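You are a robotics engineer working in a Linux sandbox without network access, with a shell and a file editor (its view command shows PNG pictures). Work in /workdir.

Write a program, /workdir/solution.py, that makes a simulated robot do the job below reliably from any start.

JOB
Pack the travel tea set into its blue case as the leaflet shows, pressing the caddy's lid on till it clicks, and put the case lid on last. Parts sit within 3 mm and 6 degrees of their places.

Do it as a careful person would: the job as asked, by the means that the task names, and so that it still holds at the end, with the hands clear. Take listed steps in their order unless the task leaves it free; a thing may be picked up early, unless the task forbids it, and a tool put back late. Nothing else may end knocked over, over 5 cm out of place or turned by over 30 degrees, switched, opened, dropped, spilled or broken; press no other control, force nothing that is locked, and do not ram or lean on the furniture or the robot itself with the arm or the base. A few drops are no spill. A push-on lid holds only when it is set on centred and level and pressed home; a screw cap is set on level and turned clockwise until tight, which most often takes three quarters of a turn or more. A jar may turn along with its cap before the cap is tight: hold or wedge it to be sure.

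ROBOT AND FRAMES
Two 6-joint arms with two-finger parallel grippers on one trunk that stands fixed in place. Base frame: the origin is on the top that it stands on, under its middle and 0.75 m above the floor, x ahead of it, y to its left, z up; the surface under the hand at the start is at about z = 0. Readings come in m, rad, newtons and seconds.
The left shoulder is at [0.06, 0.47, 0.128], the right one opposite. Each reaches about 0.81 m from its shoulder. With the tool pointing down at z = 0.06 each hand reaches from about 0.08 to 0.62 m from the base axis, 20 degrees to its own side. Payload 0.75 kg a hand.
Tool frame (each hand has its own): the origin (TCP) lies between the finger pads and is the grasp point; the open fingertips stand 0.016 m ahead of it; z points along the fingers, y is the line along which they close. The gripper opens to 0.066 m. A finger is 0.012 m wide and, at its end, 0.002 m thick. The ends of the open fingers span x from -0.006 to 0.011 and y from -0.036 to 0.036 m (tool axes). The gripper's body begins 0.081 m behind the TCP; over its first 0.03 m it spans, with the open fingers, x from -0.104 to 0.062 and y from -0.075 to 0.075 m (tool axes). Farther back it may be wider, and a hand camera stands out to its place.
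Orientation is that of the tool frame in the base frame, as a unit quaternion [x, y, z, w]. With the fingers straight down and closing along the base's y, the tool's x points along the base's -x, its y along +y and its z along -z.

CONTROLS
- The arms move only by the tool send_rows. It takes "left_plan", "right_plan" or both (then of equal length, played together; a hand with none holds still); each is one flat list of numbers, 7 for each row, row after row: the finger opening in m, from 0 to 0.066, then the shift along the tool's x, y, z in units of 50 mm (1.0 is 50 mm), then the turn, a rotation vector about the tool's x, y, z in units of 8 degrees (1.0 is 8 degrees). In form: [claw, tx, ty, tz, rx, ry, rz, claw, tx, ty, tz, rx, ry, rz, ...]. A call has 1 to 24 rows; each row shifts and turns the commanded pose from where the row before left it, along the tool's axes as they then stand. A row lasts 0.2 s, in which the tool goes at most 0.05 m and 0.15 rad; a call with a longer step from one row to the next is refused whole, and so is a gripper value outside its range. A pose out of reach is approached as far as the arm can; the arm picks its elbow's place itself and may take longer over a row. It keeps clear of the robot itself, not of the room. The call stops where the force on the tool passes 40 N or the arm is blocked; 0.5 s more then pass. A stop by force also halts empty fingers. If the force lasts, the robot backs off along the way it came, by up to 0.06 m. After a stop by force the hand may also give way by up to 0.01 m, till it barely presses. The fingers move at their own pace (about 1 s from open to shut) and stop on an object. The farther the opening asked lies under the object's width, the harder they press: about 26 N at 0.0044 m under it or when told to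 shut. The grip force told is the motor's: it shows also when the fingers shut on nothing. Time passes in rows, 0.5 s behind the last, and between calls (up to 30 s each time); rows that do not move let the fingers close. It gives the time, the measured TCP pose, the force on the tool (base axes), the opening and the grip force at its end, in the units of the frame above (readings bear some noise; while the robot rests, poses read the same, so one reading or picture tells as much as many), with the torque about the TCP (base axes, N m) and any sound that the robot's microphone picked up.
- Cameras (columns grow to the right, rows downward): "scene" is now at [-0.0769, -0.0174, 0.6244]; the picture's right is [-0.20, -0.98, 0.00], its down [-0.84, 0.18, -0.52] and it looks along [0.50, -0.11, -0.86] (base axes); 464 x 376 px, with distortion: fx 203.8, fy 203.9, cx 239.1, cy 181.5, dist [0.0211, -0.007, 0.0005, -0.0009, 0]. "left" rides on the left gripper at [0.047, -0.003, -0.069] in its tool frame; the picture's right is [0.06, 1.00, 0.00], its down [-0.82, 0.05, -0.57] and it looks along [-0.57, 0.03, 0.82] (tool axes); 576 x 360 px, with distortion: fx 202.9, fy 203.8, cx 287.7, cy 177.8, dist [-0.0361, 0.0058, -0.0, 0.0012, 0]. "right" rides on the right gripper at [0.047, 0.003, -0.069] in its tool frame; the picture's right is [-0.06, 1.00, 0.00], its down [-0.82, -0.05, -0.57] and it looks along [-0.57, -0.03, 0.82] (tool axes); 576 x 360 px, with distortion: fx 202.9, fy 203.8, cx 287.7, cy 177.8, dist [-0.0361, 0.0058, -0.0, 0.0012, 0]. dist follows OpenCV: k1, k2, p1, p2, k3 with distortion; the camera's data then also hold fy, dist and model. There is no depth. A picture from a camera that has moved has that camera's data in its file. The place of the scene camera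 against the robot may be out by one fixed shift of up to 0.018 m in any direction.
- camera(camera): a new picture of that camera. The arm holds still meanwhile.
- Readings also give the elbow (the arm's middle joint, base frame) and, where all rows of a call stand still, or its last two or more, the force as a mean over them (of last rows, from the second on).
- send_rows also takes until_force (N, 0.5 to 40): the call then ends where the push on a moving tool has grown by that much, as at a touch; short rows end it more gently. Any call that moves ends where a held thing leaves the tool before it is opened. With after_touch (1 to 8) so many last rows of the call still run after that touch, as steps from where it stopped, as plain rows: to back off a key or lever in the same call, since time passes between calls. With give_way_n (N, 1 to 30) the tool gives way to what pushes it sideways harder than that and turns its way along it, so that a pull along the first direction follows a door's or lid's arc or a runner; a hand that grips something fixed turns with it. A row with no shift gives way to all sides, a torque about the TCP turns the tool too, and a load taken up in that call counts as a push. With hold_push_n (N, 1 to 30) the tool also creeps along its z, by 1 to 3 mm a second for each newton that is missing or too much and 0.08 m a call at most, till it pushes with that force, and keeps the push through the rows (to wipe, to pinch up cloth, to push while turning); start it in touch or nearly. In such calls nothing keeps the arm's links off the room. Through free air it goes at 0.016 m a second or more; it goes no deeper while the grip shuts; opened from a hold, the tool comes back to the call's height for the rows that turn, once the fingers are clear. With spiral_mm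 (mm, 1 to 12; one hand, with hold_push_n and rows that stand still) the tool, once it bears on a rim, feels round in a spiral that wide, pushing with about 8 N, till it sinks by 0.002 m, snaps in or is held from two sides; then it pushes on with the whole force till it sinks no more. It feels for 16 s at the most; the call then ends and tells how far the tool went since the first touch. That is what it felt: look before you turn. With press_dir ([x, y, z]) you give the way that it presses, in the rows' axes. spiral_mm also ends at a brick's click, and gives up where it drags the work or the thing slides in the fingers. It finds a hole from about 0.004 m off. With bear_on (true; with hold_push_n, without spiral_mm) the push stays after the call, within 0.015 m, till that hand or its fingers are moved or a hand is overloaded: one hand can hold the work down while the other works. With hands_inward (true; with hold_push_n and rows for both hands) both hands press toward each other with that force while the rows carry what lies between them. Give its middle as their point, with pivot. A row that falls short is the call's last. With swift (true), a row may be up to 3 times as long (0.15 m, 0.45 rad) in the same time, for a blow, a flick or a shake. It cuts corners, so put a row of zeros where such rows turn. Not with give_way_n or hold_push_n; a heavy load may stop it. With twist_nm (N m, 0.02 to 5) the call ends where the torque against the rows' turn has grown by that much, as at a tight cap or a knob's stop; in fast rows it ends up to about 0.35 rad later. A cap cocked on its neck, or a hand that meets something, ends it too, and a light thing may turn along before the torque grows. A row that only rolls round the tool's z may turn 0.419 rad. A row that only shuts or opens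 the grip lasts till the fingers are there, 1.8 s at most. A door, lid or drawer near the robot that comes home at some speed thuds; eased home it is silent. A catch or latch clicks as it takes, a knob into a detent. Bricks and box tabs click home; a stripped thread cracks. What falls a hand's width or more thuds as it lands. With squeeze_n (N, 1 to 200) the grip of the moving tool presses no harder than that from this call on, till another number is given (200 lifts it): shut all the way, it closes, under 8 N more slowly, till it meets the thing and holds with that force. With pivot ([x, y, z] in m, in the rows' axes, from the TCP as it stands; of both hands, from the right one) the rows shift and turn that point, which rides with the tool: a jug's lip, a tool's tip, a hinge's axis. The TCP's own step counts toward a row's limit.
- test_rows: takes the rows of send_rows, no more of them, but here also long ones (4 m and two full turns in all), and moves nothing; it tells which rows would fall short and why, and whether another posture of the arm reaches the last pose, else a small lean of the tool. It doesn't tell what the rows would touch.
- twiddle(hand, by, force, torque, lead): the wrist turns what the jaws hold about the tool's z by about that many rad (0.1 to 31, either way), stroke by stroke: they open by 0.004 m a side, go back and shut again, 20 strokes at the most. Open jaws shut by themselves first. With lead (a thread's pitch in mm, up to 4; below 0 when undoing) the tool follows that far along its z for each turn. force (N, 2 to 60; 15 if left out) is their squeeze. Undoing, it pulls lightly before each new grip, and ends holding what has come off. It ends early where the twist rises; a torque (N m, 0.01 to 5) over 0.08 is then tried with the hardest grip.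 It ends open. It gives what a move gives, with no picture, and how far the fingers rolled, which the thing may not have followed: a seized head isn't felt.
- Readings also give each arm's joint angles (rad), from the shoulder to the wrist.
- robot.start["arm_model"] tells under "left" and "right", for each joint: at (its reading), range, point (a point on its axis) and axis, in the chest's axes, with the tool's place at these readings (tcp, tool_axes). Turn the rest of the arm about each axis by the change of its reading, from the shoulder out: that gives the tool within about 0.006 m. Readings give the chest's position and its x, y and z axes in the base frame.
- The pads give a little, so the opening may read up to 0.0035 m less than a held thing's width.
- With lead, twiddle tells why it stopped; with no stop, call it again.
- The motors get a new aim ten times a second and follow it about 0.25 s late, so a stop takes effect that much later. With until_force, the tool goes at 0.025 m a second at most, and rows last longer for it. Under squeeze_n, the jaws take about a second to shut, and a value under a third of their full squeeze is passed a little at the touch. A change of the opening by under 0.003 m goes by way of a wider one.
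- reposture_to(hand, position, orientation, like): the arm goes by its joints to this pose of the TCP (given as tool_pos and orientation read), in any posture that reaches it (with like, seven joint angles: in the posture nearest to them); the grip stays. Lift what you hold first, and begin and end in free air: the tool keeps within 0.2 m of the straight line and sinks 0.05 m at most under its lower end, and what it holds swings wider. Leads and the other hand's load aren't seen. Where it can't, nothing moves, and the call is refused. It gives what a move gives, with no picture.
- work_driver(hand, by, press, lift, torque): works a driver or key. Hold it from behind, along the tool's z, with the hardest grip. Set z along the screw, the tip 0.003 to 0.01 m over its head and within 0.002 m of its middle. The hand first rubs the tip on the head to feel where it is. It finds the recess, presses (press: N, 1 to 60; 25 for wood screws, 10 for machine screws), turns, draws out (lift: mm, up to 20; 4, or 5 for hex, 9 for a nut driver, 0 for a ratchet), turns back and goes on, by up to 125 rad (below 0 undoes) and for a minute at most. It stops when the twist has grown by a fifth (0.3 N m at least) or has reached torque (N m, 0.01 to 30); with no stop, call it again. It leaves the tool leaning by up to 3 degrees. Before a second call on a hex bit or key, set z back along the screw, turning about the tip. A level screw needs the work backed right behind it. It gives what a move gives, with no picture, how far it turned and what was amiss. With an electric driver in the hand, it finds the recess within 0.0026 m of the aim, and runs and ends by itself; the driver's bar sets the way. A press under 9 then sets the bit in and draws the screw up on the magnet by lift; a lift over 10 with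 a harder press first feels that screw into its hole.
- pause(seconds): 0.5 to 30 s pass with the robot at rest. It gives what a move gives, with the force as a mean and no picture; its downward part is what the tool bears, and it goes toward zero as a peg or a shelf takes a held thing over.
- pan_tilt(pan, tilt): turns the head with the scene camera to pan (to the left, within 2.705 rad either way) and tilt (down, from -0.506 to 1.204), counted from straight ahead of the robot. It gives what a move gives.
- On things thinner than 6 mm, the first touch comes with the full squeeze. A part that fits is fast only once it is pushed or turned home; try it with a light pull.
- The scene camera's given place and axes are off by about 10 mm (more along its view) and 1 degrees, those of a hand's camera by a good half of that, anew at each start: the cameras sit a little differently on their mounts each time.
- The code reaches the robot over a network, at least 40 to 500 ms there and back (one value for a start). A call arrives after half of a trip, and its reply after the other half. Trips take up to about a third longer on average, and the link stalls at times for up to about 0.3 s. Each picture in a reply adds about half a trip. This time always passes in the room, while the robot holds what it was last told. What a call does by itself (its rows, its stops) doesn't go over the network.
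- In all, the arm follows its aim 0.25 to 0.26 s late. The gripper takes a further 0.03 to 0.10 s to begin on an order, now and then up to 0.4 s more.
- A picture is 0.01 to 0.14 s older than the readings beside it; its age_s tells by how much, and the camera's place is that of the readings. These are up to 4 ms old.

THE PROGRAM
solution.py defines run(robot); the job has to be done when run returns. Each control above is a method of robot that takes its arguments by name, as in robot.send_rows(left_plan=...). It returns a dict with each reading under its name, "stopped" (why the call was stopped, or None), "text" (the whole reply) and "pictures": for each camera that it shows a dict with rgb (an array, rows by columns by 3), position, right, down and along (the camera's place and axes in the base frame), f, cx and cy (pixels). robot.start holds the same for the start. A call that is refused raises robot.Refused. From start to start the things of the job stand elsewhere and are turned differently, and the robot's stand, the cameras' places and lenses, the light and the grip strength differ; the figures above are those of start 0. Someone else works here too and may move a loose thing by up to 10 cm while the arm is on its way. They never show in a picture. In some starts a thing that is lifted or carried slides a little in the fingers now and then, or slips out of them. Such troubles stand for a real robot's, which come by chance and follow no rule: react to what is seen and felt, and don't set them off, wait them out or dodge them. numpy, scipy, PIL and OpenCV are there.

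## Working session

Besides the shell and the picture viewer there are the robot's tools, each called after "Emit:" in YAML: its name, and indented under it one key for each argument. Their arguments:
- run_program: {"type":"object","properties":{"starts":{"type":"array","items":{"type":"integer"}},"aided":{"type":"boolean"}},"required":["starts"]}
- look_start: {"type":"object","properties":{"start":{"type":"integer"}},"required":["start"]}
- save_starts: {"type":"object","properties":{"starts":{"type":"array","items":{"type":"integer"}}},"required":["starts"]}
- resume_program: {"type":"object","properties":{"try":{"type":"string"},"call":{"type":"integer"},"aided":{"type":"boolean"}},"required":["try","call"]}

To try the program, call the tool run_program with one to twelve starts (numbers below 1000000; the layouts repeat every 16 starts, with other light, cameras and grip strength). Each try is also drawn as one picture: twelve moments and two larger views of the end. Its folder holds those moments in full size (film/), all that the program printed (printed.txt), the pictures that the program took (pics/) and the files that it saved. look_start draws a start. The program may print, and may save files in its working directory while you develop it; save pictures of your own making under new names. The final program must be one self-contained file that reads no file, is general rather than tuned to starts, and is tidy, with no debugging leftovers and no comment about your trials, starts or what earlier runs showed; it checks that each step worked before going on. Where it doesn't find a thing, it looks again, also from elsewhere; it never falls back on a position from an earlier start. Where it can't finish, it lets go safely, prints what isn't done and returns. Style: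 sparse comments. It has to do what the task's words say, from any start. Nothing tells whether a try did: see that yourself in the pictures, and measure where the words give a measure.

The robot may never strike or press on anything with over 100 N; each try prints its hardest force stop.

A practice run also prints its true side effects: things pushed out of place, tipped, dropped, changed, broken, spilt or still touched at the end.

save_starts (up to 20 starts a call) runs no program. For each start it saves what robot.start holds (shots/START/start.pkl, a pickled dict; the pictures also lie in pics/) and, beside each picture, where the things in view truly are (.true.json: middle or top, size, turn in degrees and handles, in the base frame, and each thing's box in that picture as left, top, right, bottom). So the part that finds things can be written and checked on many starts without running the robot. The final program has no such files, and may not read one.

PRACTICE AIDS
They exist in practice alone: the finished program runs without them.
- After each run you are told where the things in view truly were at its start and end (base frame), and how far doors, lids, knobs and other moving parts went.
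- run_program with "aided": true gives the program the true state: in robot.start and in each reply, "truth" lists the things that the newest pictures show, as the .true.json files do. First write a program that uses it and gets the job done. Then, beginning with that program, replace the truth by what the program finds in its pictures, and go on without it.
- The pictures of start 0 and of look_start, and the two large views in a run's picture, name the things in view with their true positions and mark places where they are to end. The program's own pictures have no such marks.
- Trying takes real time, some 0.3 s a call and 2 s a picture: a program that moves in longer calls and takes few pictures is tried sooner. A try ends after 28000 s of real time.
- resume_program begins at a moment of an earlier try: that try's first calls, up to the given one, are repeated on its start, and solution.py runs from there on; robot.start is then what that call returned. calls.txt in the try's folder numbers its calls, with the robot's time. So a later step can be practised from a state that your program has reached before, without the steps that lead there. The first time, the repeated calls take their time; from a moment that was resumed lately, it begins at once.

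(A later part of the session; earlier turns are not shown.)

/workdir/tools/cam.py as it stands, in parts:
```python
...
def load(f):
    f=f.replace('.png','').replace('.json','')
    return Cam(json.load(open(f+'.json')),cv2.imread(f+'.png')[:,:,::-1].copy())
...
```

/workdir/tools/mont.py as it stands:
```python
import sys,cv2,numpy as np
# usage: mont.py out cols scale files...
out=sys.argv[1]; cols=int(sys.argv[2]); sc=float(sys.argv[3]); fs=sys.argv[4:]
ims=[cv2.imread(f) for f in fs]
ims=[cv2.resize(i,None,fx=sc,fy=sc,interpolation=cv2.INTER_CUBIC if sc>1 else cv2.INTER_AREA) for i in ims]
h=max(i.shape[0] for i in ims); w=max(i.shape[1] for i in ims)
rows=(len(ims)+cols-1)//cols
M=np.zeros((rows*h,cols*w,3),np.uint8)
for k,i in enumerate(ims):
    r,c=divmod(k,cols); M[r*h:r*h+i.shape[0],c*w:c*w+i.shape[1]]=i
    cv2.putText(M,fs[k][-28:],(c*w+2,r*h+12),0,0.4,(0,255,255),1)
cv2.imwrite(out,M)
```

```bash
cd /workdir && ls src tools runs && wc -l src/* tools/*.py
```

```text
runs:
002_start0
003_start0
004_start0
005_start0
006_start0
007_start0
008_start17
008_start34
008_start51
008_start70
009_start105
009_start122
009_start139
009_start156
009_start16
009_start173
009_start190
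009_start207
009_start36
009_start53
009_start71
009_start88

src:
10_geom.py
20_arm.py

tools:
anmot.py
anmot2.py
anmot3.py
anmot4.py
bacase.py
base0.py
build.py
cal0.py
cam.py
caseg.npy
cover.py
dbg0.py
errfit.py
errmodel.py
kin.py
lib.py
mont.py
surv.py
  135 src/10_geom.py
  174 src/20_arm.py
   19 tools/anmot.py
   25 tools/anmot2.py
   24 tools/anmot3.py
   23 tools/anmot4.py
   92 tools/bacase.py
   55 tools/base0.py
   10 tools/build.py
   26 tools/cal0.py
   23 tools/cam.py
   21 tools/cover.py
   17 tools/dbg0.py
   25 tools/errfit.py
   12 tools/errmodel.py
   19 tools/kin.py
  325 tools/lib.py
   12 tools/mont.py
   34 tools/surv.py
 1071 total
```

```bash
cd /workdir && cat src/10_geom.py src/20_arm.py
```

```text
"""Packs the travel tea set: teapot, strainer, teapot lid, four cups, caddy, caddy lid, case lid.

Each arm is calibrated against the case with its own camera. Parts are located by fitting their
known shapes to picture edges, measured again in the fingers, and checked once they are set down.
"""
import cv2
import numpy as np
from scipy.optimize import least_squares
from scipy.spatial.transform import Rotation

MM = 0.001
DEG = np.pi / 180
UP = np.array([0.0, 0.0, 1.0])
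DOWN = np.diag([-1.0, 1.0, -1.0])
norm = np.linalg.norm


class Trouble(Exception):
    """A step did not work; it may be tried again."""


def rot(vector):
    return cv2.Rodrigues(np.asarray(vector, float))[0]


def rotvec(matrix):
    return Rotation.from_matrix(matrix).as_rotvec()


def rot_y(a):
    c, s = np.cos(a), np.sin(a)
    return np.array([[c, 0, s], [0, 1, 0], [-s, 0, c]])


def rot_z(a):
    c, s = np.cos(a), np.sin(a)
    return np.array([[c, -s, 0], [s, c, 0], [0, 0, 1]])


def wrap(a, period=2 * np.pi):
    return (a + period / 2) % period - period / 2


def unit(v):
    return v / np.maximum(norm(v, axis=-1, keepdims=True), 1e-12)


def lean(axis):
    """Rotation vector that takes the vertical to this axis."""
    return unit(np.array([-axis[1], axis[0], 0.0])) * np.arccos(np.clip(axis[2], -1, 1))


class Pose:
    def __init__(self, p=(0, 0, 0), R=np.eye(3)):
        self.p, self.R = np.array(p, float), np.array(R, float)

    def __matmul__(self, other):
        return Pose(self.p + self.R @ other.p, self.R @ other.R)

    def __call__(self, points):
        return np.asarray(points) @ self.R.T + self.p

    def inv(self):
        return Pose(-self.R.T @ self.p, self.R.T)

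    def shifted(self, by):
        return Pose(self.p + by, self.R)

    def raised(self, dz):
        return self.shifted(dz * UP)

    def nudged(self, x):
        return Pose(self.p + x[:3], rot(x[3:6]) @ self.R)

    def minus(self, other):
        return np.r_[self.p - other.p, rotvec(self.R @ other.R.T)]

    @property
    def axis(self):
        return self.R[:, 2]

    @property
    def tilt(self):
        return np.arccos(np.clip(self.R[2, 2], -1, 1))

    @property
    def yaw(self):
        level = rot(-lean(self.axis)) @ self.R
        return np.arctan2(level[1, 0], level[0, 0])


def upright(x, y, z, yaw=0.0):
    return Pose((x, y, z), rot_z(yaw))


def tool_pose(p, yaw, pitch=0.0, roll=0.0):
    """Fingers down, the camera looking toward yaw; pitch swings the fingers that way."""
    return Pose(p, rot_z(yaw) @ rot([roll, 0, 0]) @ rot_y(-pitch) @ DOWN)


class View:
    """One picture with the place of its camera."""

    def __init__(self, picture, pose, hidden):
        self.rgb = np.asarray(picture["rgb"])
        self.f = np.array([picture["f"], picture.get("fy", picture["f"])])
        self.centre = np.array([picture["cx"], picture["cy"]])
        self.dist = np.array(picture.get("dist", np.zeros(5)), float)
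        self.size = np.array(self.rgb.shape[1::-1])
        self.pose = pose
        self.hidden = hidden(self)
        self.maps = {}

    def project(self, points):
        v = (points - self.pose.p) @ self.pose.R
        z = np.maximum(v[..., 2], 1e-3)
        x, y = v[..., 0] / z, v[..., 1] / z
        r2 = np.minimum(x * x + y * y, 4.0)
        k1, k2, p1, p2, k3 = self.dist
        scale = 1 + r2 * (k1 + r2 * (k2 + r2 * k3))
        u = x * scale + 2 * p1 * x * y + p2 * (r2 + 2 * x * x)
        w = y * scale + p1 * (r2 + 2 * y * y) + 2 * p2 * x * y
        return np.stack([u, w], -1) * self.f + self.centre

    def shows(self, uv):
        inside = np.all((uv > 2) & (uv < self.size - 3), axis=-1)
        x, y = np.moveaxis(np.clip(uv, 0, self.size - 1).astype(int), -1, 0)
        return inside & ~self.hidden[y, x]


def sample(image, uv):
    flat = np.clip(uv, -1e4, 1e4).astype(np.float32).reshape(-1, uv.shape[-2], 2)
    out = np.concatenate([cv2.remap(image, flat[i:i + 30000], None, cv2.INTER_LINEAR, borderMode=cv2.BORDER_REPLICATE)
                          for i in range(0, len(flat), 30000)])
    return out.reshape(uv.shape[:-1] + image.shape[2:])


# ---------------------------------------------------------------- arms

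FULL_OPEN = 0.066
TIP = 0.016
UPPER_ARM, FOREARM, HAND = np.array([0.06, 0.0, 0.3]), 0.3, 0.1996
REACH = 0.598
STICTION = np.array([3.2, 9.0, 6.0, 2.0, 1.0, 5.0]) * 1e-3
# joint offsets, camera shift and turn on the hand, shift and turn of the arm's foot
CALIBRATION_SPREAD = np.repeat([0.015, 0.04, 0.007, 0.012, 0.004, 0.01], 3)
# finger outline: height over the TCP, half width, thickness
FINGER = np.array([[-16, 6, 2], [-6, 9, 7], [5, 13, 12], [25, 20, 21], [50, 28, 27], [78, 22, 27]]) * MM


class Arm:
    def __init__(self, robot, name):
        self.robot, self.name = robot, name
        self.side = 1 if name == "right" else -1
        model = robot.start["arm_model"][name]
        self.shoulder = np.array(model["point"][1]) + robot.start["chest position"]
        self.limits = np.delete(model["range"], 2, axis=0)
        self.calibration = np.zeros(18)
        self.slack = np.zeros(6)
        self.take_in(robot.start)
        self.opening = FULL_OPEN if self.width > FULL_OPEN - 2 * MM else self.width
        self.mount = self.forward(self.q).inv() @ self.given_pose(robot.start["pictures"][name])

    def forward(self, q):
        upper = rot_z(self.side * q[0]) @ rot_y(q[1])
        fore = upper @ rot_y(q[2])
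        R = fore @ rot_z(self.side * q[3]) @ rot_y(q[4]) @ rot_z(self.side * q[5])
        return Pose(self.shoulder + upper @ UPPER_ARM + FOREARM * fore[:, 2] + HAND * R[:, 2], R)

    def inverse(self, pose):
        w = pose.p - HAND * pose.axis - self.shoulder
        upper, crank = norm(UPPER_ARM), np.arctan2(UPPER_ARM[0], UPPER_ARM[2])
        bend = np.arccos(np.clip((w @ w - upper ** 2 - FOREARM ** 2) / (2 * upper * FOREARM), -1, 1))
        azimuth = np.arctan2(w[1], w[0])
        rise = np.arctan2(np.hypot(*w[:2]), w[2]) - np.arctan2(FOREARM * np.sin(bend), upper + FOREARM * np.cos(bend))
        M = (rot_z(azimuth) @ rot_y(rise + bend)).T @ pose.R
        return np.array([self.side * azimuth, rise - crank, bend + crank, self.side * np.arctan2(M[1, 2], M[0, 2]),
                         np.arccos(np.clip(M[2, 2], -1, 1)), self.side * np.arctan2(M[2, 1], -M[2, 0])])

    def foot(self, c):
        R = rot(c[15:18])
        return Pose(self.shoulder - R @ self.shoulder + c[12:15], R)

    def true_tool(self, q, c=None):
        c = self.calibration if c is None else c
        return self.foot(c) @ self.forward(q + c[:6])

    def true_mount(self, c=None):
        return self.mount.nudged((self.calibration if c is None else c)[6:12])

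    def joints_for(self, pose):
        return self.inverse(self.foot(self.calibration).inv() @ pose) - self.calibration[:6]

    def stretch(self, pose):
        return norm(pose.p - HAND * pose.axis - self.shoulder)

    def reaches(self, pose, spare=0.0):
        if not 0.2 < self.stretch(pose) < REACH - spare:
            return False
        q = self.joints_for(pose)
        within = np.all((q > self.limits[:, 0] + 0.08 + 10 * spare) & (q < self.limits[:, 1] - 0.08 - 10 * spare))
        return bool(within and q[4] > 0.35 and abs(q[3]) < 1.5)

    @property
    def pose(self):
        return self.true_tool(self.q)

    def take_in(self, reply):
        self.reply = reply
        joints = np.delete(reply[self.name + "_joint angles"], 2)
        self.q = self.inverse(Pose(reply[self.name + "_tool_pos"], self.forward(joints).R))
        self.width = reply[self.name + "_grip_width"]
        self.force = np.array(reply.get(self.name + "_mean force", reply[self.name + "_force"]))
        self.grip_force = reply[self.name + "_grip_force"]

    @staticmethod
    def given_pose(picture):
        u, _, vt = np.linalg.svd(np.array([picture["right"], picture["down"], picture["along"]], float).T)
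        return Pose(picture["position"], u @ vt)

    def look(self):
        picture = self.robot.camera(camera=self.name)["pictures"][self.name]
        return self.view_of(picture)

    def view_of(self, picture):
        q = self.inverse(self.given_pose(picture) @ self.mount.inv())
        tool = self.true_tool(q)
        view = View(picture, tool @ self.true_mount(), lambda v: self.finger_mask(v, tool))
        view.arm, view.q, view.tool = self, q, tool
        DBG.view(view, picture) #dbg
        return view

    def finger_mask(self, view, tool):
        mask = np.zeros(view.rgb.shape[:2], np.uint8)
        for side in (-1, 1):
            rings = [[(x, side * (self.width / 2 + y), -h) for x in (-w, w + 2 * MM) for y in (0, t)] for h, w, t in FINGER[:5]]
            uv = view.project(tool(np.array(rings)))
            for a, b in zip(uv[:-1], uv[1:]):
                cv2.fillConvexPoly(mask, cv2.convexHull(np.clip(np.r_[a, b], -3000, 3000).astype(np.int32)), 1)
        return cv2.dilate(mask, np.ones((9, 9), np.uint8)) > 0

    def send(self, rows, **options):
        try:
            reply = self.robot.send_rows(**{self.name + "_plan": [float(v) for row in rows for v in row]}, **options)
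        except self.robot.Refused as refusal:
            raise Trouble(f"the {self.name} arm refused a move: {refusal}")
        self.take_in(reply)
        DBG.sent(self, rows, options) #dbg
        return reply

    def hold_still(self, rows, **options):
        return self.send([[self.opening, 0, 0, 0, 0, 0, 0]] * rows, **options)

    def set_opening(self, opening, **options):
        self.opening = float(np.clip(opening, 0, FULL_OPEN))
        return self.hold_still(2, **options)

    def line(self, start, end, step):
        """Poses on a straight line; the wrist rolls the way that its limits allow."""
        def split(pose):
            tilt = lean(-pose.axis)
            level = rot(-tilt) @ pose.R @ DOWN
            w = pose.p - HAND * pose.axis - self.shoulder
            azimuth = np.arctan2(w[1], w[0])
            return np.r_[pose.p, tilt, azimuth + wrap(np.arctan2(level[1, 0], level[0, 0]) - azimuth)]
        a, b = split(start), split(end)
        count = int(max(norm(b[:3] - a[:3]) / step, norm(b[3:] - a[3:]) / 0.12)) + 1
        return [Pose(s[:3], rot(s[3:6]) @ rot_z(s[6]) @ DOWN) for s in np.linspace(a, b, count + 1)[1:]]

    def move(self, *targets, step=0.035, **options):
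        """Follows straight lines, leading each joint by its stiction. Tells whether the move ran to its end."""
        path = [self.pose]
        for target in targets:
            if not self.reaches(target, -4 * MM):
                raise Trouble(f"the {self.name} arm can't reach {target.p.round(3)}")
            path += self.line(path[-1], target, step)
        joints = [self.joints_for(pose) for pose in path[1:]]
        for first in range(0, len(joints), 20):
            if not self.follow(joints[first:first + 20], options):
                return False
        return True

    def follow(self, joints, options):
        rows, slack, anchor, last = [], self.slack, self.q, self.forward(self.q)
        for q in joints:
            moved = np.abs(q - anchor) > 0.5e-3
            slack, anchor = np.where(moved, np.sign(q - anchor) * STICTION, slack), np.where(moved, q, anchor)
            aim = self.forward(q + slack - self.slack)
            step = last.inv() @ aim
            parts = int(max(norm(step.p) / 0.049, norm(rotvec(step.R)) / 0.148)) + 1
            rows += [[self.opening, *(step.p / 0.05 / parts), *(rotvec(step.R) / (8 * DEG) / parts)]] * parts
            last = aim
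        for first in range(0, len(rows), 24):
            reply = self.send(rows[first:first + 24], **options)
            if reply["stopped"] or "short by" in reply["text"]:
                self.slack = np.zeros(6)
                return False
        DBG.calls[-1].update(goal=joints[-1], lead=slack - self.slack, slack0=self.slack) #dbg
        self.slack = np.clip(slack + joints[-1] - self.q, -STICTION, STICTION)
        return True

    def settle(self, target, tolerance=1.0 * MM, tries=4):
        for _ in range(tries):
            error = self.pose.minus(target)
            if norm(error[:2]) < tolerance and abs(error[2]) < 2 * tolerance and norm(error[3:]) < 0.7 * DEG:
                return True
            if not self.move(target):
                return False
        return False
```

```bash
cd /workdir && cat tools/surv.py tools/bacase.py tools/dbg0.py tools/build.py
```

```text
SURVEY={'left':[(0.36,0.33,0.27,0,-15),(0.31,0.14,0.25,-45,-10),(0.17,0.27,0.27,-10,-15),(0.13,0.08,0.27,-80,-15)],
 'right':[(0.17,-0.08,0.27,10,-15),(0.32,-0.09,0.24,50,-5),(0.35,-0.23,0.29,80,-15),(0.28,-0.36,0.3,0,-15)]}
def viewpoint(arm,points,yaw,pitch,roll,z,probe):
    best=None;c=points.mean(0)
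    for dx in np.arange(-.12,.121,.02):
        for dy in np.arange(-.12,.121,.02):
            T=tool_pose((c[0]+dx,c[1]+dy,z),yaw,pitch,roll)
            if not arm.reaches(T,0.008) or T.p[0]>0.40: continue
            probe.pose=T@arm.true_mount();s=probe.shows(probe.project(points)).mean()-0.5*np.hypot(dx,dy)
            if best is None or s>best[0]: best=(s,T)
    return best
def run(robot):
    A={h:Arm(robot,h) for h in('left','right')}
    case=np.array([t for t in robot.start['truth'] if t['name']=='tea set case'][0]['centre'])
    pts=np.array([case+[x,y,0.014] for x in(-.06,-.02,.02,.06) for y in(-.09,-.045,0,.045,.09)])
    park={'left':tool_pose((0.25,0.33,0.27),-0.5),'right':tool_pose((0.25,-0.33,0.27),0.5)}
    A['right'].move(park['right'])
    for h,a in A.items():
        for x,y,z,yaw,pit in SURVEY[h][::1 if h=='left' else -1]:
            T=tool_pose((x,y,z),yaw*DEG,pit*DEG);ok=a.move(T);DBG.tag='high';v=a.look()
            if not ok: print('short',h,x,y,[l for l in a.reply['text'].split('\n') if 'short' in l])
        for yaw,pitch,roll in ((55,5,0),(130,0,-15),(-20,10,15)):
            b=viewpoint(a,pts,yaw*DEG*a.side,pitch*DEG,roll*DEG*a.side,0.16,v)
            a.move(b[1]);DBG.tag='low';a.look()
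        rng=np.random.default_rng(int(abs(robot.start['left_tool_pos'][0])*1e4))
        for k in range(3):
            T=tool_pose(case*[1,1,0]+[rng.uniform(-.04,.03),-a.side*rng.uniform(.03,.07),0.105+0.03*(a.side>0)],rng.uniform(30,80)*DEG*a.side)
            if not a.reaches(T.raised(0.03)): T=T.shifted([-0.02,-0.04*a.side,0])
            DBG.tag='big';a.move(T.raised(0.03),T.raised(0.015))
            for i in range(5):
                DBG.tag='glide';a.move(T.raised(0.003*(4-i)))
                if k==1: DBG.tag='still';a.hold_still(1)
        a.move(a.pose.raised(0.06),park[h])
    DBG.save(robot)
import sys,pickle;sys.path.insert(0,'tools')
from cam import *
from scipy.optimize import least_squares
from scipy.spatial.transform import Rotation as Rot
from scipy import ndimage as ndi
np.set_printoptions(suppress=True,precision=2,linewidth=200)
def proj(c,R,p,P):
    v=(P-p)@R;z=np.maximum(v[:,2],1e-3);x=v[:,0]/z;y=v[:,1]/z;r=np.minimum(x*x+y*y,4);k1,k2,p1,p2,_=c.D
    f=1+k1*r+k2*r*r
    return np.c_[c.K[0,0]*(x*f+2*p1*x*y+p2*(r+2*x*x))+c.K[0,2],c.K[1,1]*(y*f+p1*(r+2*y*y)+2*p2*x*y)+c.K[1,2]]
def fmask(L):
    g=np.array([d['pic']['rgb'].max(2) for d in L]);m=(np.percentile(g,70,axis=0)<75).astype(np.uint8)
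    m[:120]=0
    return cv2.dilate(cv2.morphologyEx(m,cv2.MORPH_CLOSE,np.ones((9,9))),np.ones((9,9)))>0
th=np.arange(48)*2*np.pi/48;U=np.c_[np.cos(th),np.sin(th),0*th];TU=np.c_[-np.sin(th),np.cos(th),0*th]
def model(g,cp):
    # g: 6x(x,y,r), floor z, insert half x, half y, base top z
    P=[];T=[];V=[]
    for k in range(6):
        x,y,r=g[3*k:3*k+3];c=np.array([x,y,0.])
        P.append(c+r*U);T.append(TU);V.append(np.ones(48,bool))
        f=c+r*U+[0,0,g[18]];t=(f+(cp-f)*(-f[:,2:]/(cp[2]-f[:,2:])))-c
        P.append(f);T.append(TU);V.append(np.linalg.norm(t,axis=1)<r-0.002)
    s=np.linspace(-.93,.93,24)[:,None]
    for ax in (0,1):
        for sg in (1,-1):
            e=np.eye(3)[ax]*sg;t=np.eye(3)[1-ax];hi=g[19:21];hb=np.array([0.074,0.108])
            P.append(e*hi[ax]+t*s*hi[1-ax]);T.append(np.tile(t,(24,1)));V.append(np.ones(24,bool)&(cp@e<hi[ax]-.02))
            f=e*hb[ax]+t*s*hb[1-ax]+[0,0,-0.028];P.append(f);T.append(np.tile(t,(24,1)));V.append(np.ones(24,bool)&(cp@e>hb[ax]+0.01))
            f=e*hi[ax]+t*s*hi[1-ax]+[0,0,g[21]];P.append(f);T.append(np.tile(t,(24,1)));V.append(np.ones(24,bool)&(cp@e>hb[ax]+0.03))
    return np.vstack(P),np.vstack(T),np.concatenate(V)
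def search(img,uv,n,w,mask):
    s=np.arange(-w-1,w+1.01,0.5);X=(uv[:,None]+n[:,None]*s[None,:,None]).astype(np.float32)
    pr=cv2.remap(img,X[...,0],X[...,1],cv2.INTER_CUBIC,borderMode=cv2.BORDER_REPLICATE)
    g=np.linalg.norm(pr[:,2:]-pr[:,:-2],axis=2);s=s[1:-1]
    k=np.argmax((g*np.exp(-0.5*(s/w)**2))[:,1:-1],1)+1;i=np.arange(len(uv))
    a,b,c=g[i,k-1],g[i,k],g[i,k+1];d=s[k]+0.25*(a-c)/np.minimum(a-2*b+c,-1e-6)
    x,y=uv.T;ok=(x>3)&(x<572)&(y>3)&(y<356);ok[ok]=~mask[y[ok].astype(int),x[ok].astype(int)]
    return d,ok&(b>=a)&(b>=c)&(b>6)
def pose(c,x): return c.R@Rot.from_rotvec(x[3:]).as_matrix(),c.p+x[:3]
def meas(c,x,g,w,mask):
    R,p=pose(c,x);P,T,V=model(g,p);uv=proj(c,R,p,P);t=proj(c,R,p,P+T*1e-4)-uv;t/=np.linalg.norm(t,axis=1)[:,None]+1e-12
    n=np.c_[-t[:,1],t[:,0]];d,ok=search(c.f,uv,n,w,mask);ok&=V
    return ok,(uv+n*d[:,None])[ok],n[ok]
def res(c,x,g,m):
    R,p=pose(c,x);P=model(g,p)[0][m[0]];return ((proj(c,R,p,P)-m[1])*m[2]).sum(1)
def init(c,g,mask):
    r=c.rgb.astype(float);dark=((r.max(2)<70)&(r[...,2]>=r[...,0])&~mask).astype(np.float32)-0.5*((r[...,0]>r[...,2]*1.2)&~mask)
    dark=cv2.GaussianBlur(dark.astype(np.float32),(0,0),1.5)
    pts=[];w=[]
    for k in range(6):
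        x,y,rr=g[3*k:3*k+3];sh=-(np.array([x,y,0])-c.p)/(0-c.p[2])*g[18]*0.5;sh[2]=0
        pts+=[np.array([x,y,0])+U[::4]*rr*.5+sh,np.array([x,y,0])+U[::4]*rr*1.2];w+=[1]*12+[-1]*12
    pts=np.vstack(pts);w=np.array(w);best=(-1e9,)
    for a in np.radians(np.arange(-8,9,1.5)):
        for b in np.radians(np.arange(-8,9,1.5)):
            for cc in np.radians([-4,0,4]):
                x=np.r_[0,0,0,a,b,cc];uv=proj(c,*pose(c,x),pts).astype(np.float32)
                sc=cv2.remap(dark,uv[None,:,0],uv[None,:,1],cv2.INTER_LINEAR)[0]@w
                if sc>best[0]: best=(sc,x)
    return best[1]
def fitpose(c,x,g,mask,ws=(10,8,6,4,3,2,2)):
    for w in ws:
        m=meas(c,x,g,w,mask)
        x=least_squares(lambda x:np.r_[res(c,x,g,m),x[:3]*20],x,loss='cauchy',f_scale=w/4,max_nfev=8).x
    return x,m
def loadall(f,org):
    L=pickle.load(open(f,'rb'));masks={h:fmask([d for d in L if d['h']==h]) for h in('left','right')}
    C=[]
    for d in L:
        c=Cam(d['pic'],d['pic']['rgb']);c.p=c.p-org;c.f=cv2.GaussianBlur(c.rgb.astype(np.float32),(0,0),0.6);c.mask=masks[d['h']];c.d=d;C.append(c)
    return C
if __name__=='__main__':
    C=loadall('runs/005_start0/log.pkl',[0.35,-0.04,0.037])
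    g=np.array([.033,.064,.03, .033,-.003,.024, .033,-.062,.024, -.036,.064,.024,-.036,0,.024,-.036,-.064,.024,-.02,.071,.105,-.01])
    for c in C: c.x,c.m=fitpose(c,init(c,g,c.mask),g,c.mask)
    for it,w in enumerate((5,4,3,2,2,1.5)):
        for c in C: c.x,c.m=fitpose(c,c.x,g,c.mask,(w,w));c.r=res(c,c.x,g,c.m)
        G=[c for c in C if len(c.r)>200 and np.median(abs(c.r))<(2 if it<2 else 0.5)]
        for _ in range(3):
            H=np.eye(22)*1e2;b=np.zeros(22)
            for c in G:
                r=res(c,c.x,g,c.m);W=1/(1+(r/(w/5))**2)
                Jx=np.array([(res(c,c.x+e*1e-6,g,c.m)-r)/1e-6 for e in np.eye(6)]).T;Jg=np.array([(res(c,c.x,g+e*1e-6,c.m)-r)/1e-6 for e in np.eye(22)]).T
                A=np.linalg.inv(Jx.T*W@Jx);B=Jx.T*W@Jg;H+=Jg.T*W@Jg-B.T@A@B;b+=Jg.T*W@r-B.T@A@(Jx.T*W@r);c.t=(A,B,Jx.T*W@r)
            dg=-np.linalg.solve(H,b);g=g+dg
            for c in G: c.x=c.x-c.t[0]@(c.t[2]+c.t[1]@dg)
        print(len(G),np.mean([np.median(abs(c.r)) for c in G]).round(3),g*1000)
    np.save('tools/caseg.npy',g)
    for c in G:
        R,p=pose(c,c.x);Rt=c.d['R'];E=R@c.R.T;tcp=p+E@(c.d['p']-[0.35,-0.04,0.037]-c.p)
        print(c.d['h'][0],len(c.r),np.median(abs(c.r)).round(2),'rot base',np.degrees(Rot.from_matrix(E).as_rotvec()),'tool',np.degrees(Rt.T@Rot.from_matrix(E).as_rotvec()),'tcp',(tcp-c.d['p']+[0.35,-0.04,0.037])*1000,np.array(c.d['q'])[[0,1,3,4,5,6]])


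import pickle, time
np.set_printoptions(suppress=True, linewidth=200, precision=4)
class _Dbg:
    def __init__(s): s.log = []; s.tag = ''; s.truth = None; s.calls = []; s.on = True
    def view(s, v, pic):
        if not s.on: return
        v.n = len(s.log)
        s.log.append(dict(h=v.arm.name, tag=s.tag, pic=pic, cal=v.arm.calibration.copy(), width=v.arm.width, truth=s.truth, t=v.arm.reply['t']))
    def sent(s, arm, rows, opt):
        s.calls.append(dict(h=arm.name, n=len(rows), opt=opt, q=arm.q, p=arm.pose.p, F=arm.force, w=arm.width, t=arm.reply['t'], tag=s.tag))
        if arm.reply.get('truth'): s.truth = arm.reply['truth']
    def save(s, robot):
        st = {k: v for k, v in robot.start.items()}
        pickle.dump(dict(log=s.log, start=st, calls=s.calls), open('log.pkl', 'wb'))
DBG = _Dbg()
import sys,glob
# build.py final | dev [extra.py] | lib
mode=sys.argv[1]
s=''.join(open(f).read() for f in sorted(glob.glob('/workdir/src/*.py')))
if mode=='final':
    s=''.join(l for l in s.splitlines(True) if '#dbg' not in l)
else:
    s+=open('/workdir/tools/dbg0.py').read()
    for f in sys.argv[2:]: s+='\n\n'+open(f).read()
open('/workdir/tools/lib.py' if mode=='lib' else '/workdir/solution.py','w').write(s)
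```

```bash
cd /workdir && ls runs/009_start88 runs/009_start88/pics | head -60; python3 tools/mont.py v/a.png 3 0.9 $(ls runs/009_start88/pics/*.png | head -17); python3 -c "
import pickle
d=pickle.load(open('runs/009_start88/log.pkl','rb'))
for t in d['start']['truth']: print(t)
print(d['start'].keys())
"
```

```text
runs/009_start88:
calls.txt
film
film.png
log.pkl
pics
printed.txt
solution.py

runs/009_start88/pics:
000_left.json
000_left.png
000_right.json
000_right.png
000_scene.json
000_scene.png
003_left.json
003_left.png
006_left.json
006_left.png
008_left.json
008_left.png
010_left.json
010_left.png
013_left.json
013_left.png
015_left.json
015_left.png
019_left.json
019_left.png
050_right.json
050_right.png
052_right.json
052_right.png
054_right.json
054_right.png
057_right.json
057_right.png
059_right.json
059_right.png
062_right.json
062_right.png
066_right.json
066_right.png
{'name': 'green tea cup', 'centre': [0.346, 0.329, 0.02], 'size': [0.045, 0.045, 0.04], 'yaw': -34.0, 'tilt': 0, 'foot_top_z': [0.0, 0.04]}
{'name': 'green tea cup', 'centre': [0.144, 0.055, 0.026], 'size': [0.045, 0.045, 0.04], 'yaw': -12.0, 'tilt': 26, 'foot_top_z': [-0.003, 0.056]}
{'name': 'green tea cup', 'centre': [0.215, 0.095, 0.029], 'size': [0.045, 0.045, 0.04], 'yaw': -90.0, 'tilt': 0, 'foot_top_z': [0.009, 0.049]}
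{'name': 'green tea cup', 'centre': [0.14, -0.045, 0.025], 'size': [0.045, 0.045, 0.04], 'yaw': -117.0, 'tilt': 19, 'foot_top_z': [-0.004, 0.054]}
{'name': 'green travel teapot', 'centre': [0.385, 0.248, 0.037], 'size': [0.07, 0.057, 0.056], 'yaw': -90.0, 'tilt': 0, 'foot_top_z': [0.009, 0.065]}
{'name': 'steel tea strainer', 'centre': [0.385, 0.175, 0.033], 'size': [0.051, 0.051, 0.047], 'yaw': -90.0, 'tilt': 0, 'foot_top_z': [0.009, 0.056]}
{'name': 'green teapot lid', 'centre': [0.281, 0.184, 0.023], 'size': [0.052, 0.052, 0.027], 'yaw': -154.0, 'tilt': 0, 'foot_top_z': [0.009, 0.036]}
{'name': 'red tea caddy', 'centre': [0.103, 0.197, 0.022], 'size': [0.045, 0.045, 0.062], 'yaw': -98.0, 'tilt': 90, 'foot_top_z': [-0.009, 0.053]}
{'name': 'blue case lid', 'centre': [0.298, -0.269, 0.069], 'size': [0.216, 0.148, 0.119], 'yaw': 112.0, 'tilt': 0, 'foot_top_z': [0.009, 0.128], 'handles': [[0.298, -0.269, 0.12]]}
{'name': 'gold caddy lid', 'centre': [0.223, 0.013, 0.017], 'size': [0.046, 0.046, 0.015], 'yaw': 115.0, 'tilt': 0, 'foot_top_z': [0.009, 0.024]}
{'name': 'tea set case', 'centre': [0.35, 0.01, 0.023], 'size': [0.216, 0.148, 0.028], 'yaw': -90.0, 'tilt': 0, 'foot_top_z': [0.009, 0.037]}
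{'name': 'tea set work board', 'centre': [0.3, -0.02, 0.005], 'size': [0.64, 0.29, 0.009], 'yaw': -90.0, 'tilt': 0, 'foot_top_z': [0.0, 0.009]}
{'name': 'tea set leaflet', 'centre': [0.552, -0.01, 0.133], 'size': [0.42, 0.193, 0.265], 'yaw': -90.0, 'tilt': 0, 'foot_top_z': [0.0, 0.265]}
{'name': 'wooden bead', 'centre': [0.243, 0.33, 0.021], 'size': [0.014, 0.014, 0.01], 'yaw': 10.0, 'tilt': 0, 'foot_top_z': [0.016, 0.026]}
{'name': 'wooden bead', 'centre': [0.251, 0.343, 0.021], 'size': [0.014, 0.014, 0.01], 'yaw': 135.0, 'tilt': 0, 'foot_top_z': [0.016, 0.026]}
{'name': 'wooden bead', 'centre': [0.257, 0.357, 0.021], 'size': [0.014, 0.014, 0.01], 'yaw': -100.0, 'tilt': 0, 'foot_top_z': [0.016, 0.026]}
dict_keys(['stopped', 'text', 't', 'left_tool_pos', 'left_orientation', 'left_force', 'left_wrist_torque', 'left_grip_width', 'left_grip_force', 'left_joint angles', 'left_elbow', 'right_tool_pos', 'right_orientation', 'right_force', 'right_wrist_torque', 'right_grip_width', 'right_grip_force', 'right_joint angles', 'right_elbow', 'chest position', 'chest axes', 'head pan, tilt', 'truth', 'pictures', 'arm_model'])
```

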